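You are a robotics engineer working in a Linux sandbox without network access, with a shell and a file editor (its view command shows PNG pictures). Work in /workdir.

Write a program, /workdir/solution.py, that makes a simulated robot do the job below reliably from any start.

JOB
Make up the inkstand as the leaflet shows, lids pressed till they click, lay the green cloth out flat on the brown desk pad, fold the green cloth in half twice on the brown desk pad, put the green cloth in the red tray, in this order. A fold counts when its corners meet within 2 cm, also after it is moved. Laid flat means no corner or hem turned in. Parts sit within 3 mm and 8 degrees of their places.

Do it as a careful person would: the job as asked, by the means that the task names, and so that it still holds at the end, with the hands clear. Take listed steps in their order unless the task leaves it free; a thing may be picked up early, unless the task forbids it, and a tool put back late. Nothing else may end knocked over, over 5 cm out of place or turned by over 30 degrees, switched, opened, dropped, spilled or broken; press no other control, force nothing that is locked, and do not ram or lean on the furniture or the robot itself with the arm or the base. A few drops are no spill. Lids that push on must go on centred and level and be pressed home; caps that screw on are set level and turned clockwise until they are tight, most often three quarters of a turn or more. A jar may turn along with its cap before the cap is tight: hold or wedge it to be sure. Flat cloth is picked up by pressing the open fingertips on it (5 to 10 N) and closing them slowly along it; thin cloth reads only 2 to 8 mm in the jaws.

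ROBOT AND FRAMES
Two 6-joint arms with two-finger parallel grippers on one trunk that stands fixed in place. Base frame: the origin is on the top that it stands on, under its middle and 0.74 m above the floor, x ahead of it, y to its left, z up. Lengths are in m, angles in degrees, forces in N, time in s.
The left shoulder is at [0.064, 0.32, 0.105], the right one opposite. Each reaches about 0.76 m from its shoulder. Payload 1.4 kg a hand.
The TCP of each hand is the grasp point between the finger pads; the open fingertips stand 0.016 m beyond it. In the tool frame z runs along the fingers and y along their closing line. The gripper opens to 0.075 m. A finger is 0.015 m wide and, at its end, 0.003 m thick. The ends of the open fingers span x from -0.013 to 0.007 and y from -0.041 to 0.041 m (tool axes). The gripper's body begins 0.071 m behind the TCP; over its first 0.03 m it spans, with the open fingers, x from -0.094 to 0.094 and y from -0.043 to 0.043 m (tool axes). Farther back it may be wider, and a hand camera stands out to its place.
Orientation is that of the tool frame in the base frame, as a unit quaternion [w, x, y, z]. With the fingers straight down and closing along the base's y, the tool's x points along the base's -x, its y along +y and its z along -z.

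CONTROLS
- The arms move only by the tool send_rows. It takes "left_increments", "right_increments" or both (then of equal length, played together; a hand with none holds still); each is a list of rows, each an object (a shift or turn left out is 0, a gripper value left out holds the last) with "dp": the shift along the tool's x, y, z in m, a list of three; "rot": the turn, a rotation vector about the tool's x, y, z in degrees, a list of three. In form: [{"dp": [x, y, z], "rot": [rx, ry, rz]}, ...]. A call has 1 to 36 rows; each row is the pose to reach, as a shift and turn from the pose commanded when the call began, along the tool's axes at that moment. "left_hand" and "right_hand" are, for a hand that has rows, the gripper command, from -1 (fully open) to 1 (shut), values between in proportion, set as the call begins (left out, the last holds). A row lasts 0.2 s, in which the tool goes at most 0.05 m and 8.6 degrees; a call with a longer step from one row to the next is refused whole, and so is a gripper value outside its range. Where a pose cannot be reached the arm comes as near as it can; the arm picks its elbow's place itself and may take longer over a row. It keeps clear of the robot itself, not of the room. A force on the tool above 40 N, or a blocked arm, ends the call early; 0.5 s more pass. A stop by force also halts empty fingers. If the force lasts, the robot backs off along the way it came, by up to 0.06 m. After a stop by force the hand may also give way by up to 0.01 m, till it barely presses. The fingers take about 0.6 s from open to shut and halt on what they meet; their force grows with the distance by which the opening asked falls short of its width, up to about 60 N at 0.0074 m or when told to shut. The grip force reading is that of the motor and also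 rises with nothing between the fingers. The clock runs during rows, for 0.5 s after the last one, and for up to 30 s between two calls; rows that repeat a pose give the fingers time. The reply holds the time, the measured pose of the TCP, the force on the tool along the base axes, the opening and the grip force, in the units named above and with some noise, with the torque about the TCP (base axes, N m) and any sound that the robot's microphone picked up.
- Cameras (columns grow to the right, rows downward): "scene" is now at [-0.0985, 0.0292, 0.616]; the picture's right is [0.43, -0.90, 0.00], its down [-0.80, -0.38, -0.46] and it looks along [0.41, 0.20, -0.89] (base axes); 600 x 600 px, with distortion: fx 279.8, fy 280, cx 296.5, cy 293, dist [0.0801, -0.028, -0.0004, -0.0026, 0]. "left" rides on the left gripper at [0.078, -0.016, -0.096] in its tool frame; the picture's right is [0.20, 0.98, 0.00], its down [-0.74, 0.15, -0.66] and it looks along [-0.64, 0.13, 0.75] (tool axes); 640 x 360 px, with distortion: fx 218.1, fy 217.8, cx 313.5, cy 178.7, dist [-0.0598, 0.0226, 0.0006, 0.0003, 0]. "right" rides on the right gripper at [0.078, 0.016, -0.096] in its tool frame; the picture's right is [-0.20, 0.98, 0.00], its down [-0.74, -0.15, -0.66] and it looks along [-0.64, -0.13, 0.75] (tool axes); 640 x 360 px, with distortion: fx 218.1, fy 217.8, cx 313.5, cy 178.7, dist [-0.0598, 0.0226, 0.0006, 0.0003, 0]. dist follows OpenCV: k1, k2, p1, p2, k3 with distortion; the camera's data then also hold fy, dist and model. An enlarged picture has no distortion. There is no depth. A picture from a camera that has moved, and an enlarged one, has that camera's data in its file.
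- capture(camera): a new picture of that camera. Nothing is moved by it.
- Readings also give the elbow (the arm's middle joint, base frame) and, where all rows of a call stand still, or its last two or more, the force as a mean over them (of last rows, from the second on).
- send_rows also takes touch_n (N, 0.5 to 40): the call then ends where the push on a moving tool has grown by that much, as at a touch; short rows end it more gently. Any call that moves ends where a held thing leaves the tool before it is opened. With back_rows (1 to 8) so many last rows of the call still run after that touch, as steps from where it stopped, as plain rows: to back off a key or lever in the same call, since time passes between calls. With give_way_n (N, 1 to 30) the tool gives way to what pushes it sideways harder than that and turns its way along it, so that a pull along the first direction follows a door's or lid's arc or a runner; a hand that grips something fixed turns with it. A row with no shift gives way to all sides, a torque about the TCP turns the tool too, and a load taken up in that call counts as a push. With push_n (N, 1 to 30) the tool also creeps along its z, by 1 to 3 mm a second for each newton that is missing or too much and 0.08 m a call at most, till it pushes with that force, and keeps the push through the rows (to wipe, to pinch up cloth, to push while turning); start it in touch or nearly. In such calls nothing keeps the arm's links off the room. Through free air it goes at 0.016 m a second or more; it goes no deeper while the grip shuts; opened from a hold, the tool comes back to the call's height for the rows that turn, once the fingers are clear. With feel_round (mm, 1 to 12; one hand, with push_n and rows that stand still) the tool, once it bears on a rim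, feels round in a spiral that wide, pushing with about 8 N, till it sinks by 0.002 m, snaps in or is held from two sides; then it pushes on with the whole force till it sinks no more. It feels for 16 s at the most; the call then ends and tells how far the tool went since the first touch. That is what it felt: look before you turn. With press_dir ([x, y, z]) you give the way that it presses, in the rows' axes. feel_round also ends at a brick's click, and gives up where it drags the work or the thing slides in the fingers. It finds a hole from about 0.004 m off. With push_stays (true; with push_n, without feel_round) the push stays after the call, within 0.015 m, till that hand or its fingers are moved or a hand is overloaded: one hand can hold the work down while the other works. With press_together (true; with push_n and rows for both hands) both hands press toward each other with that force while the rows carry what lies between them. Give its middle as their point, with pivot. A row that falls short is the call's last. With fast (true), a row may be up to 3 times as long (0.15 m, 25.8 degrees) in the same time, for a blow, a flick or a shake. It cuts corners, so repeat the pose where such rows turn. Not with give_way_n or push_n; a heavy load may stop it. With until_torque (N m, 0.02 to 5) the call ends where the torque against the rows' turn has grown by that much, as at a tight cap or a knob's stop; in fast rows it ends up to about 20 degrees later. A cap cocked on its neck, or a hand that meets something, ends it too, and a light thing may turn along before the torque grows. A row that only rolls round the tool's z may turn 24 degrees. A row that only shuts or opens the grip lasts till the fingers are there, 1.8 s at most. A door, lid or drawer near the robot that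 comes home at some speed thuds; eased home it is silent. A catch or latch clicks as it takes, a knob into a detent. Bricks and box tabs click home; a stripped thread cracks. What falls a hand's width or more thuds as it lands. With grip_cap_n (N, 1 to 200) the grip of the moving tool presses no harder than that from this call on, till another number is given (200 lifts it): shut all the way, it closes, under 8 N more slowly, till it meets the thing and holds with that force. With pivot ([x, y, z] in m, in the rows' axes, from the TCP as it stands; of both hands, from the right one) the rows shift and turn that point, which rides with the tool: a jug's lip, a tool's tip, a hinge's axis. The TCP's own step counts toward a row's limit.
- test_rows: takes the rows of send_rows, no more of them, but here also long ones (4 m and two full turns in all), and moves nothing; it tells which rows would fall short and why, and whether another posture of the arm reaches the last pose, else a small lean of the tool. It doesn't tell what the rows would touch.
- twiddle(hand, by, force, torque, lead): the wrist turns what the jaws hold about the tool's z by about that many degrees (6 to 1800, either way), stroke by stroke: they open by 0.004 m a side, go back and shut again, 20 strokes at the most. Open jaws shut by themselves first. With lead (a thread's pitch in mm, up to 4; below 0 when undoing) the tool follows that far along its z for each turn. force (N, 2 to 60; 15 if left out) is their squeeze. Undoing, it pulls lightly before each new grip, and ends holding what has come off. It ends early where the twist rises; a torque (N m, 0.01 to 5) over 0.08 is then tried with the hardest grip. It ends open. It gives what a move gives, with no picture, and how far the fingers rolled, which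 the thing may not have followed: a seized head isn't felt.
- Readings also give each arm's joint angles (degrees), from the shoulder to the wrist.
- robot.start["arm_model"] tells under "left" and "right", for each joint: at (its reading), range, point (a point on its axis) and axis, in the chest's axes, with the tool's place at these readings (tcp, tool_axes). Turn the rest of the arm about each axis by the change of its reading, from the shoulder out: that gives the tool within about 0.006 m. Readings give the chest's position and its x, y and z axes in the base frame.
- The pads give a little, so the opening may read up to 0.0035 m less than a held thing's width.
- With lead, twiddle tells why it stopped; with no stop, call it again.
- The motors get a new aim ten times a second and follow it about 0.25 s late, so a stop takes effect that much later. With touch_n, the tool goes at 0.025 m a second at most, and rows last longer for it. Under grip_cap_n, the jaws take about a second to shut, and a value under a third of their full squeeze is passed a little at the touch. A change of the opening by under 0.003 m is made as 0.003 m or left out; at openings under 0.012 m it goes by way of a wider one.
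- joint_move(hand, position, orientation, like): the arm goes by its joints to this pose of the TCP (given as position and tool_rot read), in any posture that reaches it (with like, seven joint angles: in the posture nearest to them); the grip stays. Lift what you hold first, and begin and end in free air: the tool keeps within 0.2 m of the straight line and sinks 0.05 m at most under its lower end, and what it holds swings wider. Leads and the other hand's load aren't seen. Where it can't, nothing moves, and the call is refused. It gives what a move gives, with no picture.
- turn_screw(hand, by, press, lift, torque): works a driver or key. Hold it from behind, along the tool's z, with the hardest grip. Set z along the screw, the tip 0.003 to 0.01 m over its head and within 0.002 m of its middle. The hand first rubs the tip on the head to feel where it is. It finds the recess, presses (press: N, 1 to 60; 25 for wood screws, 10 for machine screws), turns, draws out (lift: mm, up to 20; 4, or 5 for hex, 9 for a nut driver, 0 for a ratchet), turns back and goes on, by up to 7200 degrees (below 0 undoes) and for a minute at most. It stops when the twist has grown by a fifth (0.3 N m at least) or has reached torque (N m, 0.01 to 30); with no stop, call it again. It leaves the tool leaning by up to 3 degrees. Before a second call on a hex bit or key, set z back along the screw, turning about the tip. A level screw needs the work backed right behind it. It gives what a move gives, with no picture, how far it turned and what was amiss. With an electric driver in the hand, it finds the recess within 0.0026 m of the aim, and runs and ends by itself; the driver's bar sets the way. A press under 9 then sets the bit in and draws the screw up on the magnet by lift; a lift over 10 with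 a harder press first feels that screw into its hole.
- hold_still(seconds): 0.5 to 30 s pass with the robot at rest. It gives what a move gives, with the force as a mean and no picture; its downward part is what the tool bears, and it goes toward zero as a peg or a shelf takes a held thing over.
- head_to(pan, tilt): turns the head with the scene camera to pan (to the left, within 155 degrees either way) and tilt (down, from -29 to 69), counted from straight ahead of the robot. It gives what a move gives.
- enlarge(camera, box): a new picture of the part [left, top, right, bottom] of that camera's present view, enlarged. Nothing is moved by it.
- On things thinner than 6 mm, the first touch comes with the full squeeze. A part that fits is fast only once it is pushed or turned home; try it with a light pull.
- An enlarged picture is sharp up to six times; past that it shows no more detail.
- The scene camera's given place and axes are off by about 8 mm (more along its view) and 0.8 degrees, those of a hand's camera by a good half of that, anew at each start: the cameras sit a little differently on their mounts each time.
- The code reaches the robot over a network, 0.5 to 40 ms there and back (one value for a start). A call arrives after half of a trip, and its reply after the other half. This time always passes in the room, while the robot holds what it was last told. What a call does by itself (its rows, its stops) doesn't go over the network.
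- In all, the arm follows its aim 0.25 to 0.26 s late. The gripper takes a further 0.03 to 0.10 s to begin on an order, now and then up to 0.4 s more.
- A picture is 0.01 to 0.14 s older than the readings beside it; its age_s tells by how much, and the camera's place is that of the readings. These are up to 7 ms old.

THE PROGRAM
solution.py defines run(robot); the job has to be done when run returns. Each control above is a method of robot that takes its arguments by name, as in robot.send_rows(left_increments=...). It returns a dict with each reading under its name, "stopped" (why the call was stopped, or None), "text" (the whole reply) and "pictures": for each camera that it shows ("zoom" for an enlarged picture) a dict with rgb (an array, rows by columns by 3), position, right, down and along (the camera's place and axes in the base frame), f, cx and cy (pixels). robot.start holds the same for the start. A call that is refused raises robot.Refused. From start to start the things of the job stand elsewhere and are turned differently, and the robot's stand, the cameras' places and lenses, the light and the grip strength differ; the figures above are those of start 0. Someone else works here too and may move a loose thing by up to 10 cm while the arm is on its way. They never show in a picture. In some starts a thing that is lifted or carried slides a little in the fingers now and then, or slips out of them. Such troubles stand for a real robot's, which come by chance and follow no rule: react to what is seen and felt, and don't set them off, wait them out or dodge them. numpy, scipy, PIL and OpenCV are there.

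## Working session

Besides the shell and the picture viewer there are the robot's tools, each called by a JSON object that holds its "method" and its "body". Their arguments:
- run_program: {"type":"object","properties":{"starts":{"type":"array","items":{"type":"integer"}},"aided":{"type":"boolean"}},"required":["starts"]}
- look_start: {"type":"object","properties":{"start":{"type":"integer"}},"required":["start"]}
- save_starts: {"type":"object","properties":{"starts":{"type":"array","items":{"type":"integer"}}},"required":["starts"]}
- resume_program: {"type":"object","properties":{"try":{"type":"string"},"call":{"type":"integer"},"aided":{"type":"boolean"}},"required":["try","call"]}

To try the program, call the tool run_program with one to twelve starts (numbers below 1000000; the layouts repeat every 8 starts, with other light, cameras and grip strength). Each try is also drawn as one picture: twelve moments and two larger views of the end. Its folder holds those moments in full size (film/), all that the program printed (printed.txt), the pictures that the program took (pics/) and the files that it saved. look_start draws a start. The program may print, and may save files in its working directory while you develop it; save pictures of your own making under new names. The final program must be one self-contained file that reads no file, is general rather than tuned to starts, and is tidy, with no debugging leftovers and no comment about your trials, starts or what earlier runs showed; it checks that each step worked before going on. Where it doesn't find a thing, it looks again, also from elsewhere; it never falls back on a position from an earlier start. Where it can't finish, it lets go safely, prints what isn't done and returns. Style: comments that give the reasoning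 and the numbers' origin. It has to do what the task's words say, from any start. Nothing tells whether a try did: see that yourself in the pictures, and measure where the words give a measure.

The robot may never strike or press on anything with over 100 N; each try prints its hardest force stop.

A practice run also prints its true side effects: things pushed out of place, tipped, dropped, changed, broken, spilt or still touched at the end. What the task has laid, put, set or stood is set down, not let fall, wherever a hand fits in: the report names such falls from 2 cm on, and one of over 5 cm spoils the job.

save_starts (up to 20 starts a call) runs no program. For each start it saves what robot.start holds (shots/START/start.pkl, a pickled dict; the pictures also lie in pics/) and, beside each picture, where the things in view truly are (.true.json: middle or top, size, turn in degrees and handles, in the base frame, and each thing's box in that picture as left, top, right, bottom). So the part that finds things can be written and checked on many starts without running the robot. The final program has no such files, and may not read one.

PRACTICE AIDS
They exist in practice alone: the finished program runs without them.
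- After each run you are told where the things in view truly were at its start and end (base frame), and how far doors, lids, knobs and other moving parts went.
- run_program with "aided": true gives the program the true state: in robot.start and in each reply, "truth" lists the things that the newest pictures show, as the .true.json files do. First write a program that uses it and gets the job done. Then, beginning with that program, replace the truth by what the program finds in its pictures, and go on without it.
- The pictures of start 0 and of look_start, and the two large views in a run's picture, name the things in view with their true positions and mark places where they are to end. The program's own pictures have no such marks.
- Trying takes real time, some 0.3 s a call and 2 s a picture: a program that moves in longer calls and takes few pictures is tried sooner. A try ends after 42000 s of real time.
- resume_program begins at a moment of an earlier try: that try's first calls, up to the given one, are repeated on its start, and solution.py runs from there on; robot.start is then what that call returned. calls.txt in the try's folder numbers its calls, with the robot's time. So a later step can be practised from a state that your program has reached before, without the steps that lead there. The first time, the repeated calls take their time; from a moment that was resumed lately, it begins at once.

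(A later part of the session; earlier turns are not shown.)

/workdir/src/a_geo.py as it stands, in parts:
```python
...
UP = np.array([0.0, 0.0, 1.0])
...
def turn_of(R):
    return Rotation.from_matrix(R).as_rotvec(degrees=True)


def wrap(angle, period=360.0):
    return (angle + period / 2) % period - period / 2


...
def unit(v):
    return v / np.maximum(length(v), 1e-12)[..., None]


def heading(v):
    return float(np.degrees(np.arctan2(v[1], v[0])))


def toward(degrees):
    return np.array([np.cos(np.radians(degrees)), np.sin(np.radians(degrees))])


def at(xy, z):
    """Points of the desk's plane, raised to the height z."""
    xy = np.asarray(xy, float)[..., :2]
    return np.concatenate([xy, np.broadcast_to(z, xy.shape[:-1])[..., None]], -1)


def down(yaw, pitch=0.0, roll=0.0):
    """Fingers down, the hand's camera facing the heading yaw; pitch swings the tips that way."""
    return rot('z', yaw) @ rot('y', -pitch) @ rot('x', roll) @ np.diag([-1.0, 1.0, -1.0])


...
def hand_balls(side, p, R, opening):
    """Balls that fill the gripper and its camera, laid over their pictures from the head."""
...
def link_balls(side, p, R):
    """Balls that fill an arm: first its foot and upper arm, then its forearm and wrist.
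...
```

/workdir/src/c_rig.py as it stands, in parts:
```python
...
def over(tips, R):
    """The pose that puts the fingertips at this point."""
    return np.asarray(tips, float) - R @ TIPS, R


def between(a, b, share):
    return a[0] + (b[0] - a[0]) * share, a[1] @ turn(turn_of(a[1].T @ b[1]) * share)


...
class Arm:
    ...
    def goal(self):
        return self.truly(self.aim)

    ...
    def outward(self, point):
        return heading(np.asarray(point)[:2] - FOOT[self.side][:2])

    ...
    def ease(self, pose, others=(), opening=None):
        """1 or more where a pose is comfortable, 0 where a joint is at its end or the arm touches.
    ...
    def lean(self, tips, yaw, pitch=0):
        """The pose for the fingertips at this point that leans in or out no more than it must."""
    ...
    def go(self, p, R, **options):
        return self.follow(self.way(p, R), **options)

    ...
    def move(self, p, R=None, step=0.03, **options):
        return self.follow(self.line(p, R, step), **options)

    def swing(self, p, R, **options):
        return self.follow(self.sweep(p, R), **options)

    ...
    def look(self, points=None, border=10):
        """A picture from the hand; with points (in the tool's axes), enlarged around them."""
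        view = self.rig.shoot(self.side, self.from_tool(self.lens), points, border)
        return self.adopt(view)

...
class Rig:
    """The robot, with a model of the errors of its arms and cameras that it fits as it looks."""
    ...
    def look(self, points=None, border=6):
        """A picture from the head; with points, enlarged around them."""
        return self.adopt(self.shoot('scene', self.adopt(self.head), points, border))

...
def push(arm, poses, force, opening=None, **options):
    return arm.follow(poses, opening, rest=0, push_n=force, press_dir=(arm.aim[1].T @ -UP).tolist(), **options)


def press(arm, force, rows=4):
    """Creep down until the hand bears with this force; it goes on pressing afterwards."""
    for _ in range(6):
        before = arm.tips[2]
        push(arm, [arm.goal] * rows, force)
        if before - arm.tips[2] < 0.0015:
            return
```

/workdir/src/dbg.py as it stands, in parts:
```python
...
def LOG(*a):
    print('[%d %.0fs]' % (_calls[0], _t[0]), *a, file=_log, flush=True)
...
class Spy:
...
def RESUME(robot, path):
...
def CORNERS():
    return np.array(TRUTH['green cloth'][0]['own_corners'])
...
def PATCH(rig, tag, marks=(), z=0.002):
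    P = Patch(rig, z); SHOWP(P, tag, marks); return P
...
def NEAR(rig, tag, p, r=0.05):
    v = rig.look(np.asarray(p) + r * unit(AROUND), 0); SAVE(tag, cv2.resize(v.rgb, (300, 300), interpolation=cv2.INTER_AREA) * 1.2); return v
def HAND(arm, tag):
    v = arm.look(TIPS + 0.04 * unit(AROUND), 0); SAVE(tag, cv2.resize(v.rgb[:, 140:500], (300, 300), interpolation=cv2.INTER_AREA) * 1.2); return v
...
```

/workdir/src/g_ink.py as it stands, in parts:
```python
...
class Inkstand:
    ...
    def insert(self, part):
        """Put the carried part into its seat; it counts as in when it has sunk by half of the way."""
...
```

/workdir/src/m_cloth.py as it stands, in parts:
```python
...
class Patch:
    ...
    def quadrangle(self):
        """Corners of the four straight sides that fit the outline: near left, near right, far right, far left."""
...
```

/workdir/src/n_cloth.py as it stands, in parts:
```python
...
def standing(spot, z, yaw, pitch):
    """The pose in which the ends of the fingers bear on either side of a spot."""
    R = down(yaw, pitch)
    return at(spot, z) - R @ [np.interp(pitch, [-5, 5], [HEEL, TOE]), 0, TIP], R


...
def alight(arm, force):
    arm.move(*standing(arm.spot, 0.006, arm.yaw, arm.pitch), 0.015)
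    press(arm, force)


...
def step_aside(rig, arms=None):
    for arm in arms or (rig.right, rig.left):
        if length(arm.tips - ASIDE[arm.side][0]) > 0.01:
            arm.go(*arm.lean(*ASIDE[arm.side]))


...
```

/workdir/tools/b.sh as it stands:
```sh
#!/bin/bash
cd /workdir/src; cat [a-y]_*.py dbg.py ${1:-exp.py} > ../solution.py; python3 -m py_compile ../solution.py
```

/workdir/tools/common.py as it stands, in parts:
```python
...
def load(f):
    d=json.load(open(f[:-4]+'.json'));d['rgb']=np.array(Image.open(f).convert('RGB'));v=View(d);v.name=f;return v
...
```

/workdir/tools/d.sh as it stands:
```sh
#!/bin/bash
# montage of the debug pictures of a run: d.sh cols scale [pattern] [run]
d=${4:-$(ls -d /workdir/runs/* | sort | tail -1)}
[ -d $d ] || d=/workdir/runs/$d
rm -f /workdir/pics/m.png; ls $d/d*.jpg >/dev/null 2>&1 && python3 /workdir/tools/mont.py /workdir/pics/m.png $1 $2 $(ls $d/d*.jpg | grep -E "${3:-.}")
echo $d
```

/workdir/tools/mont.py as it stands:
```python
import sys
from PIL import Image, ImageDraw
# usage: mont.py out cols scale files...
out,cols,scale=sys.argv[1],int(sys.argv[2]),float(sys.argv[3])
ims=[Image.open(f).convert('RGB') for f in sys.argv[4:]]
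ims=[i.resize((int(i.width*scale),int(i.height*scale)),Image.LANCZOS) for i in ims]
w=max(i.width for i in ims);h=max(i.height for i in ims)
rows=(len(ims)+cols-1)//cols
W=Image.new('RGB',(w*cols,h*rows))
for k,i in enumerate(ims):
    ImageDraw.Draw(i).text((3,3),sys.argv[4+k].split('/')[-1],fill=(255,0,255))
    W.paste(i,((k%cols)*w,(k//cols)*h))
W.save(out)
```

View /workdir/pics/m.png

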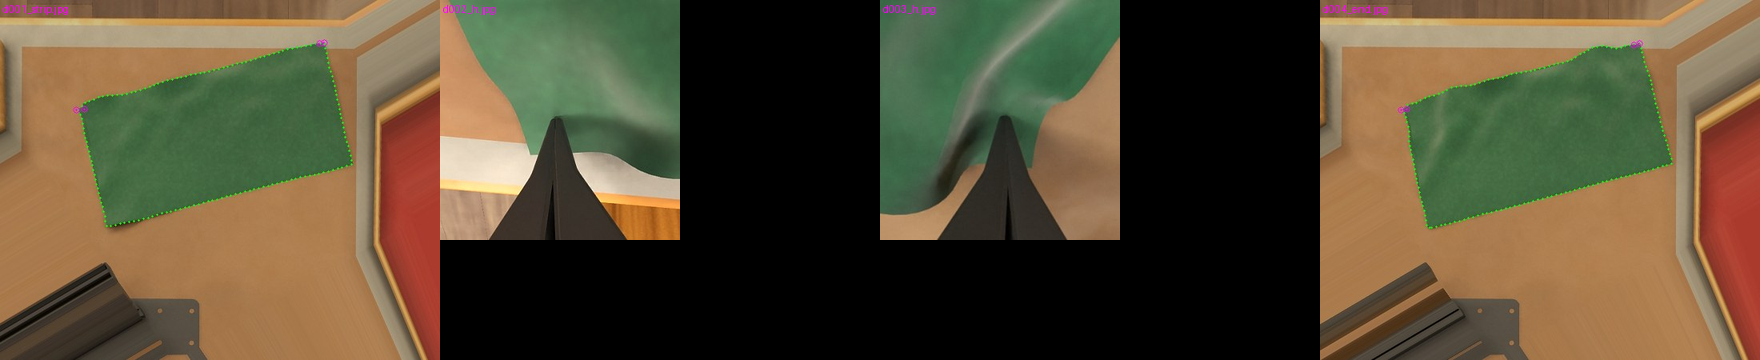

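```bash
cd /workdir && cat > src/exp.py <<'EOF'
def trial(arm, edge, along, inward, inset, w, force, cap, pitch):
    spot = edge + inset * inward
    yaw = min((heading(inward), heading(-inward)), key=lambda y: abs(wrap(y - arm.outward(spot))))
    arm.yaw, arm.pitch, arm.spot = yaw, pitch, spot
    arm.go(*standing(spot, 0.035, yaw, pitch), opening=w)
    alight(arm, force); arm.rig.look(); c0 = CORNERS()
    D = lambda: (arm.rig.look(), ((CORNERS() - c0)[[0, 3, 1, 2], :2] @ along * 1000).round())[1]
    ws = []
    for k in range(6):
        push(arm, [arm.goal] * 5, float(force), 0.0, grip_cap_n=float(cap)); ws.append(arm.width)
        if len(ws) > 1 and ws[-2] - ws[-1] < 0.0005 or ws[-1] < 0.006: break
    d1 = D(); g = arm.goal
    try: arm.move(g[0] + UP * 0.03, step=0.01)
    except Trouble as t: LOG(t)
    HAND(arm, 'h')
    LOG('TRIAL inset', inset, 'w', w, 'F', force, 'cap', cap, 'pitch', pitch, '->', ws, arm.width, d1, D())
    arm.move(g[0] + UP * 0.004, step=0.01)
    press(arm, force); push(arm, [arm.goal] * 5, force, w + 0.01, grip_cap_n=40)
    arm.move(arm.goal[0] + 0.04 * UP)
def main(robot):
    rig, _ = RESUME(robot, '/workdir/runs/041_start0/mark_strip.pkl'); L, R = rig.left, rig.right
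    for args in [(0.024, 0.047, 7, 7, -15), (0.024, 0.047, 7, 40, -15), (0.015, 0.047, 7, 15, 0), (0.015, 0.03, 5, 7, -15)]:
        P = PATCH(rig, 'strip'); q = P.quadrangle()
        along = unit(q[3] - q[2]); inward = np.array([-along[1], along[0]])
        trial(L, (q[2] + q[3]) / 2, along, inward, *args)
        step_aside(rig)
EOF
tools/b.sh
```

```text
(no output)
```

{"method": "resume_program", "body": {"try": "041_start0", "call": 222, "aided": true}}

```text
start 0: the program ran to its end; ended at 439 s after 73 calls; force stops 0; side effects: none; picture: runs/051_start0/film.png
truly, at the start (base frame, m): inkstand base middle [0.11, 0.538, 0.015], turned 94.0 degrees; inkwell middle [0.278, 0.631, 0.027], turned 97.0 degrees; pen socket middle [0.375, 0.525, 0.022], turned 92.0 degrees; desk pen middle [0.355, 0.474, 0.066], turned 92.0 degrees; inkwell middle [0.35, 0.634, 0.027], turned 88.0 degrees; pen socket middle [0.259, 0.522, 0.022], turned 92.0 degrees; desk pen middle [0.283, 0.471, 0.066], turned 92.0 degrees; sand shaker middle [0.317, 0.524, 0.028], turned 92.0 degrees; inkwell lid middle [0.351, 0.574, 0.015], turned 92.0 degrees; inkwell lid middle [0.279, 0.571, 0.015], turned 92.0 degrees; green cloth middle [0.185, 0.217, 0.025], its own corners [[0.276, 0.157, 0.006], [0.256, 0.236, 0.001], [0.128, 0.3, 0.001], [0.152, 0.144, 0.001]], 18% lying open; brown desk pad top [0.2, 0.215, 0.0], turned 90.0 degrees; red tray inside top [0.235, -0.137, 0.005], turned 90.0 degrees; inkstand leaflet middle [-0.139, 0.569, 0.133], turned 78.0 degrees; red tray middle [0.235, -0.137, 0.011], turned 90.0 degrees; inkstand parts tray middle [0.316, 0.558, 0.019], turned 92.0 degrees
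truly, at the end (base frame, m): inkstand base middle [0.11, 0.538, 0.015], turned 94.0 degrees; inkwell middle [0.278, 0.631, 0.027], turned 97.0 degrees; pen socket middle [0.375, 0.525, 0.022], turned 92.0 degrees; desk pen middle [0.355, 0.474, 0.066], turned 92.0 degrees; inkwell middle [0.35, 0.634, 0.027], turned 88.0 degrees; pen socket middle [0.259, 0.522, 0.022], turned 92.0 degrees; desk pen middle [0.283, 0.471, 0.066], turned 92.0 degrees; sand shaker middle [0.317, 0.524, 0.028], turned 92.0 degrees; inkwell lid middle [0.351, 0.574, 0.015], turned 92.0 degrees; inkwell lid middle [0.279, 0.571, 0.015], turned 92.0 degrees; green cloth middle [0.296, 0.175, 0.003], its own corners [[0.399, 0.047, 0.001], [0.35, 0.318, 0.008], [0.352, 0.331, 0.001], [0.396, 0.039, 0.001]], 49% lying open; brown desk pad top [0.2, 0.215, 0.0], turned 90.0 degrees; red tray inside top [0.235, -0.137, 0.005], turned 90.0 degrees; inkstand parts tray middle [0.316, 0.558, 0.019], turned 92.0 degrees; red tray middle [0.235, -0.137, 0.011], turned 90.0 degrees
```

```bash
cd /workdir; d=$(tools/d.sh 4 0.6); cut -c1-220 $d/log.txt
```

```text
[226 344s] CLOTH 1 strip area 0.53 [[0.416, 0.045, 0.001], [0.333, 0.344, 0.008], [0.332, 0.354, 0.001], [0.415, 0.051, 0.001]] 0.51 0.01 {}
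[236 357s] TRIAL inset 0.024 w 0.047 F 7 cap 7 pitch -15 -> [0.0022] 0.0022 [ 23.  10. -20.  -8.] [ 22.   9. -21.  -7.]
[244 367s] CLOTH 3 strip area 0.51 [[0.416, 0.067, 0.001], [0.33, 0.342, 0.01], [0.319, 0.363, 0.001], [0.414, 0.069, 0.001]] 0.5 0.016 {}
[254 379s] TRIAL inset 0.024 w 0.047 F 7 cap 40 pitch -15 -> [0.0029] 0.0029 [ 30.  23. -19. -16.] [ 33.  26. -25. -22.]
[262 389s] CLOTH 5 strip area 0.51 [[0.413, 0.07, 0.001], [0.319, 0.346, 0.006], [0.318, 0.359, 0.001], [0.409, 0.065, 0.001]] 0.51 0.017 {}
[272 402s] TRIAL inset 0.015 w 0.047 F 7 cap 15 pitch 0 -> [0.0027] 0.0027 [ 18.  18. -26. -31.] [ 20.  20. -29. -33.]
[280 417s] CLOTH 7 strip area 0.50 [[0.409, 0.059, 0.001], [0.337, 0.34, 0.008], [0.343, 0.344, 0.001], [0.405, 0.057, 0.001]] 0.49 0.02 {}
[290 429s] TRIAL inset 0.015 w 0.03 F 5 cap 7 pitch -15 -> [0.0023] 0.0023 [  7.   3. -14.  -3.] [  9.   3. -18.  -3.]
```

View /workdir/pics/m.png

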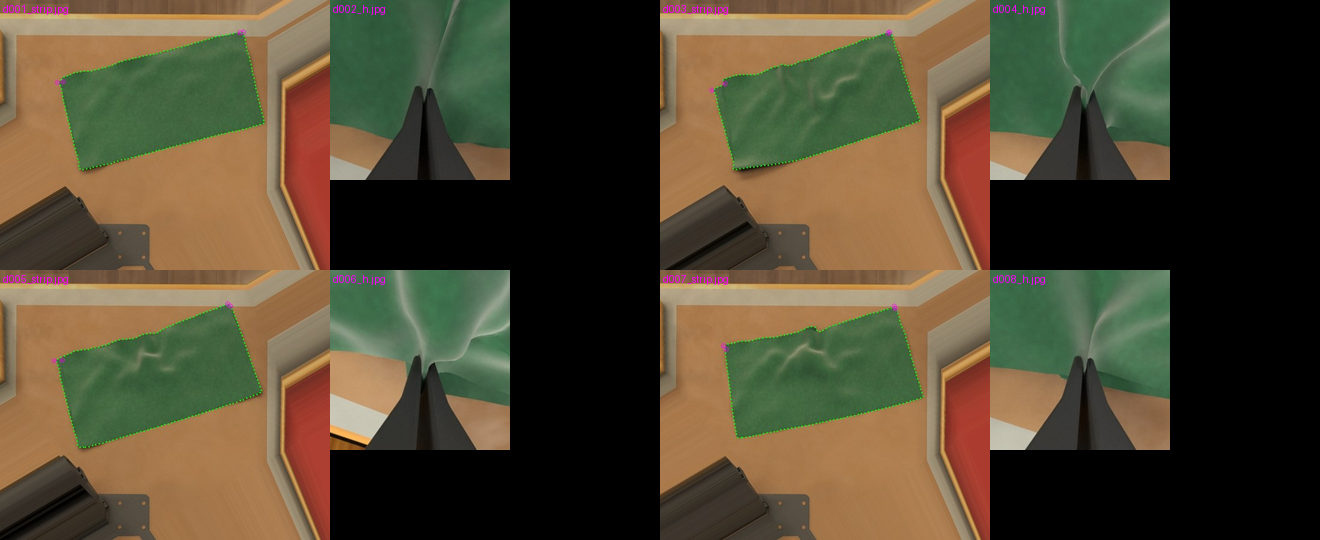

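```bash
cd /workdir && cp src/exp.py src/exp_trial.txt && cat > src/exp.py <<'EOF'
def main(robot):
    import re
    rig = Rig(Spy(robot)); L, R = rig.left, rig.right
    L.swing([0.16, 0.58, 0.20], down(70, 30)); L.swing([0.36, 0.33, 0.20], down(0, 25)); L.swing([0.33, 0.36, 0.13], down(0, 10))
    R.swing([0.36, -0.10, 0.13], down(30, 15))
    rng = np.random.default_rng(1); out = []
    while len(out) < 150:
        mid = np.array([rng.uniform(0.22, 0.48), rng.uniform(0.0, 0.22), rng.uniform(0.02, 0.3)]); d = at(toward(90 + rng.uniform(-80, 90)), 0)
        ends, paths = {}, {}
        for arm, k in ((L, 1), (R, -1)):
            Q = arm.lean(mid + k * 0.06 * d, arm.outward(mid) + rng.uniform(-100, 100), rng.uniform(-20, 20))[1]
            a, b = over(mid + k * 0.13 * d, Q), over(mid + k * 0.01 * d, Q)
            paths[arm] = [between(arm.goal, a, s) for s in (0.25, 0.5, 0.75)] + [between(a, b, s) for s in np.linspace(0, 1, 33)]
        if min(arm.ease(p) for arm in paths for p in paths[arm][::2]) < 0.5: continue
        rows = {arm.side + '_increments': [{'dp': (arm.aim[1].T @ (p - arm.aim[0])).tolist(), 'rot': turn_of(arm.aim[1].T @ Q).tolist()} for p, Q in paths[arm]] for arm in paths}
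        out.append((paths[L], paths[R], robot.test_rows(**rows)['text']))
    pickle.dump(out, open('two.pkl', 'wb'))
EOF
tools/b.sh
```

```text
(no output)
```

{"method": "run_program", "body": {"starts": [0], "aided": true}}

```text
start 0: the program ran to its end; ended at 31 s after 154 calls; force stops 0; side effects: none; picture: runs/052_start0/film.png
truly, at the start (base frame, m): inkstand base middle [0.11, 0.538, 0.015], turned 94.0 degrees; inkwell middle [0.278, 0.631, 0.027], turned 97.0 degrees; pen socket middle [0.375, 0.525, 0.022], turned 92.0 degrees; desk pen middle [0.355, 0.474, 0.066], turned 92.0 degrees; inkwell middle [0.35, 0.634, 0.027], turned 88.0 degrees; pen socket middle [0.259, 0.522, 0.022], turned 92.0 degrees; desk pen middle [0.283, 0.471, 0.066], turned 92.0 degrees; sand shaker middle [0.317, 0.524, 0.028], turned 92.0 degrees; inkwell lid middle [0.351, 0.574, 0.015], turned 92.0 degrees; inkwell lid middle [0.279, 0.571, 0.015], turned 92.0 degrees; green cloth middle [0.185, 0.217, 0.025], its own corners [[0.276, 0.157, 0.006], [0.256, 0.236, 0.001], [0.128, 0.3, 0.001], [0.152, 0.144, 0.001]], 18% lying open; brown desk pad top [0.2, 0.215, 0.0], turned 90.0 degrees; red tray inside top [0.235, -0.137, 0.005], turned 90.0 degrees; inkstand leaflet middle [-0.139, 0.569, 0.133], turned 78.0 degrees; red tray middle [0.235, -0.137, 0.011], turned 90.0 degrees; inkstand parts tray middle [0.316, 0.558, 0.019], turned 92.0 degrees
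truly, at the end (base frame, m): inkstand base middle [0.11, 0.538, 0.015], turned 94.0 degrees; inkwell middle [0.278, 0.631, 0.027], turned 97.0 degrees; pen socket middle [0.375, 0.525, 0.022], turned 92.0 degrees; desk pen middle [0.355, 0.474, 0.066], turned 92.0 degrees; inkwell middle [0.35, 0.634, 0.027], turned 88.0 degrees; pen socket middle [0.259, 0.522, 0.022], turned 92.0 degrees; desk pen middle [0.283, 0.471, 0.066], turned 92.0 degrees; sand shaker middle [0.317, 0.524, 0.028], turned 92.0 degrees; green cloth middle [0.185, 0.217, 0.025], its own corners [[0.276, 0.157, 0.006], [0.256, 0.236, 0.001], [0.128, 0.3, 0.001], [0.152, 0.144, 0.001]], 18% lying open; brown desk pad top [0.2, 0.215, 0.0], turned 90.0 degrees; red tray inside top [0.235, -0.137, 0.005], turned 90.0 degrees; red tray middle [0.235, -0.137, 0.011], turned 90.0 degrees; inkstand parts tray middle [0.316, 0.558, 0.019], turned 92.0 degrees
```

```bash
cd /workdir; d=$(tools/d.sh 4 0.6); cut -c1-220 $d/log.txt; python3 -c "
import pickle; o=pickle.load(open('$d/two.pkl','rb'))
for a in o[:3]: print(a[2][:500]); print()"
```

```text
left hand would fall short: row 32 (row 32: the arm would meet the other arm; short by 0.004 m and 0.0 degrees; another posture of the arm reaches the last pose)

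every row is in reach

left hand would fall short: row 29 (row 29: the arm would meet the other arm; short by 0.004 m and 0.0 degrees; another posture of the arm reaches the last pose)
```

```bash
cd /workdir && cat > /tmp/two.py <<'EOF'
import sys; sys.path.insert(0, '/workdir/tools')
from lib import *
import re
o = pickle.load(open('/workdir/runs/052_start0/two.pkl', 'rb'))
def B(side, pose): return np.concatenate([hand_balls(side, *pose, 0.075), *link_balls(side, *pose)])
names = ['cam'] + ['stalk'] * 4 + ['body'] * 3 + (['rail'] * 5 + ['fing'] * 6 + ['web'] * 4) * 2 + ['upper'] * 19 + ['fore'] * 8 + ['wrist'] * 3
res = {}
for a, b, t in o:
    m = re.findall(r'row (\d+): the arm would meet the other', t)
    if not m: continue
    k = min(map(int, m)) - 1
    if k < 5: continue
    A, C = B('left', a[k]), B('right', b[k])
    D = cdist(A[:, :3], C[:, :3]) - A[:, 3:] - C[:, 3]; i, j = np.unravel_index(D.argmin(), D.shape)
    res.setdefault(tuple(sorted((names[i], names[j]))), []).append(int(D.min() * 1000))
for k, v in res.items(): print(k, sorted(v))
EOF
python3 /tmp/two.py
```

```text
('rail', 'rail') [-14, -10, -10, -7, -3, -3, 4, 9, 12, 17, 25]
('fing', 'web') [-11]
('rail', 'wrist') [-6]
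('fing', 'fing') [15]
('cam', 'stalk') [-9]
('cam', 'web') [-7]
('body', 'stalk') [-34]
('fore', 'fore') [-42, -37, 18]
('rail', 'web') [-1, 13]
('web', 'web') [-10]
('body', 'cam') [-43]
('rail', 'stalk') [-19]
('body', 'rail') [-25]
```

```bash
cd /workdir
cat > src/exp.py <<'EOF'
def trial(arm, edge, along, inward, inset, ws, force, pitch, yaw=None):
    spot = edge + inset * inward; w = ws[0] / 1000
    yaw = min((heading(inward), heading(-inward)), key=lambda y: abs(wrap(y - arm.outward(spot))))
    arm.yaw, arm.pitch, arm.spot = yaw, pitch, spot
    arm.go(*standing(spot, 0.035, yaw, pitch), opening=w)
    alight(arm, force); arm.rig.look(); c0 = CORNERS()
    D = lambda: (arm.rig.look(), ((CORNERS() - c0)[[0, 3, 1, 2], :2] @ along * 1000).round())[1]
    LOG('TRIAL inset', inset, 'w', w, 'F', force, 'pitch', pitch)
    for k in ws[1:]:
        push(arm, [arm.goal] * (2 if k else 5), float(force), k / 1000, grip_cap_n=40); LOG(k, arm.width, D())
    g = arm.goal
    try: arm.move(g[0] + UP * 0.04, step=0.01)
    except Trouble as t: LOG(t)
    HAND(arm, 'h'); LOG('lifted', arm.width, D()); NEAR(arm.rig, 'n', arm.tips, 0.08)
    arm.move(g[0] + UP * 0.004, step=0.01)
    press(arm, force); push(arm, [arm.goal] * 5, force, w, grip_cap_n=40)
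    arm.move(arm.goal[0] + 0.04 * UP)
def main(robot):
    rig, _ = RESUME(robot, '/workdir/runs/041_start0/mark_strip.pkl'); L, R = rig.left, rig.right
    P = PATCH(rig, 'strip'); q = P.quadrangle()
    along = unit(q[3] - q[2]); inward = np.array([-along[1], along[0]])
    trial(L, (q[2] + q[3]) / 2, along, inward, 0.015, [73, 69, 65, 60, 52, 40, 25, 0], 7, -15)
    step_aside(rig)
    P = PATCH(rig, 'strip'); q = P.quadrangle()
    along = unit(q[1] - q[0]); inward = np.array([-along[1], along[0]])
    trial(R, (q[0] + q[1]) / 2, along, inward, 0.012, [73, 69, 65, 60, 52, 40, 25, 0], 7, 25)
    step_aside(rig); PATCH(rig, 'strip')
EOF
tools/b.sh
```

```text
(no output)
```

{"method": "resume_program", "body": {"try": "041_start0", "call": 222, "aided": true}}

```text
start 0: the program ran to its end; ended at 405 s after 65 calls; force stops 0; side effects: none; picture: runs/053_start0/film.png
truly, at the start (base frame, m): inkstand base middle [0.11, 0.538, 0.015], turned 94.0 degrees; inkwell middle [0.278, 0.631, 0.027], turned 97.0 degrees; pen socket middle [0.375, 0.525, 0.022], turned 92.0 degrees; desk pen middle [0.355, 0.474, 0.066], turned 92.0 degrees; inkwell middle [0.35, 0.634, 0.027], turned 88.0 degrees; pen socket middle [0.259, 0.522, 0.022], turned 92.0 degrees; desk pen middle [0.283, 0.471, 0.066], turned 92.0 degrees; sand shaker middle [0.317, 0.524, 0.028], turned 92.0 degrees; inkwell lid middle [0.351, 0.574, 0.015], turned 92.0 degrees; inkwell lid middle [0.279, 0.571, 0.015], turned 92.0 degrees; green cloth middle [0.185, 0.217, 0.025], its own corners [[0.276, 0.157, 0.006], [0.256, 0.236, 0.001], [0.128, 0.3, 0.001], [0.152, 0.144, 0.001]], 18% lying open; brown desk pad top [0.2, 0.215, 0.0], turned 90.0 degrees; red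 tray inside top [0.235, -0.137, 0.005], turned 90.0 degrees; inkstand leaflet middle [-0.139, 0.569, 0.133], turned 78.0 degrees; red tray middle [0.235, -0.137, 0.011], turned 90.0 degrees; inkstand parts tray middle [0.316, 0.558, 0.019], turned 92.0 degrees
truly, at the end (base frame, m): inkstand base middle [0.11, 0.538, 0.015], turned 94.0 degrees; inkwell middle [0.278, 0.631, 0.027], turned 97.0 degrees; pen socket middle [0.375, 0.525, 0.022], turned 92.0 degrees; desk pen middle [0.355, 0.474, 0.066], turned 92.0 degrees; inkwell middle [0.35, 0.634, 0.027], turned 88.0 degrees; pen socket middle [0.259, 0.522, 0.022], turned 92.0 degrees; desk pen middle [0.283, 0.471, 0.066], turned 92.0 degrees; sand shaker middle [0.317, 0.524, 0.028], turned 92.0 degrees; inkwell lid middle [0.351, 0.574, 0.015], turned 92.0 degrees; inkwell lid middle [0.279, 0.571, 0.015], turned 92.0 degrees; green cloth middle [0.28, 0.192, 0.003], its own corners [[0.403, 0.07, 0.001], [0.284, 0.349, 0.009], [0.275, 0.364, 0.001], [0.402, 0.074, 0.001]], 47% lying open; brown desk pad top [0.2, 0.215, 0.0], turned 90.0 degrees; red tray inside top [0.235, -0.137, 0.005], turned 90.0 degrees; inkstand parts tray middle [0.316, 0.558, 0.019], turned 92.0 degrees; red tray middle [0.235, -0.137, 0.011], turned 90.0 degrees
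```

```bash
cd /workdir; d=$(tools/d.sh 4 0.6); cut -c1-150 $d/log.txt
```

```text
[226 344s] CLOTH 1 strip area 0.53 [[0.416, 0.045, 0.001], [0.333, 0.344, 0.008], [0.332, 0.354, 0.001], [0.415, 0.051, 0.001]] 0.51 0.01 {}
[231 351s] TRIAL inset 0.015 w 0.073 F 7 pitch -15
[233 352s] 69 0.0666 [ 2.  2. -1. -1.]
[235 353s] 65 0.0637 [ 4.  4. -3. -2.]
[237 354s] 60 0.0578 [ 8.  8. -7. -6.]
[239 356s] 52 0.0491 [ 13.  13. -11. -10.]
[241 357s] 40 0.0383 [ 20.  19. -17. -16.]
[243 358s] 25 0.0241 [ 28.  26. -24. -21.]
[245 361s] 0 0.0027 [ 42.  38. -35. -19.]
[248 362s] lifted 0.0027 [ 45.  42. -36. -14.]
[257 373s] CLOTH 4 strip area 0.51 [[0.41, 0.059, 0.001], [0.329, 0.34, 0.01], [0.318, 0.361, 0.001], [0.41, 0.063, 0.001]] 0.5 0.016 {}
[262 382s] TRIAL inset 0.012 w 0.073 F 7 pitch 25
[264 383s] 69 0.0666 [ 1.  0. -0.  0.]
[266 384s] 65 0.0637 [ 0.  1. -0.  0.]
[268 385s] 60 0.058 [ 1.  1. -1.  1.]
[270 387s] 52 0.0511 [ 2.  1. -1.  1.]
[272 388s] 40 0.0394 [ 1.  1. -0.  2.]
[274 389s] 25 0.0245 [ 1.  1. -1.  3.]
[276 392s] 0 0.0027 [-6. -6. -8. -2.]
[279 393s] lifted 0.0027 [-13. -13.  -3.   4.]
[288 405s] CLOTH 7 strip area 0.48 [[0.403, 0.07, 0.001], [0.284, 0.349, 0.009], [0.275, 0.364, 0.001], [0.402, 0.074, 0.001]] 0.47 0.023 {}
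```

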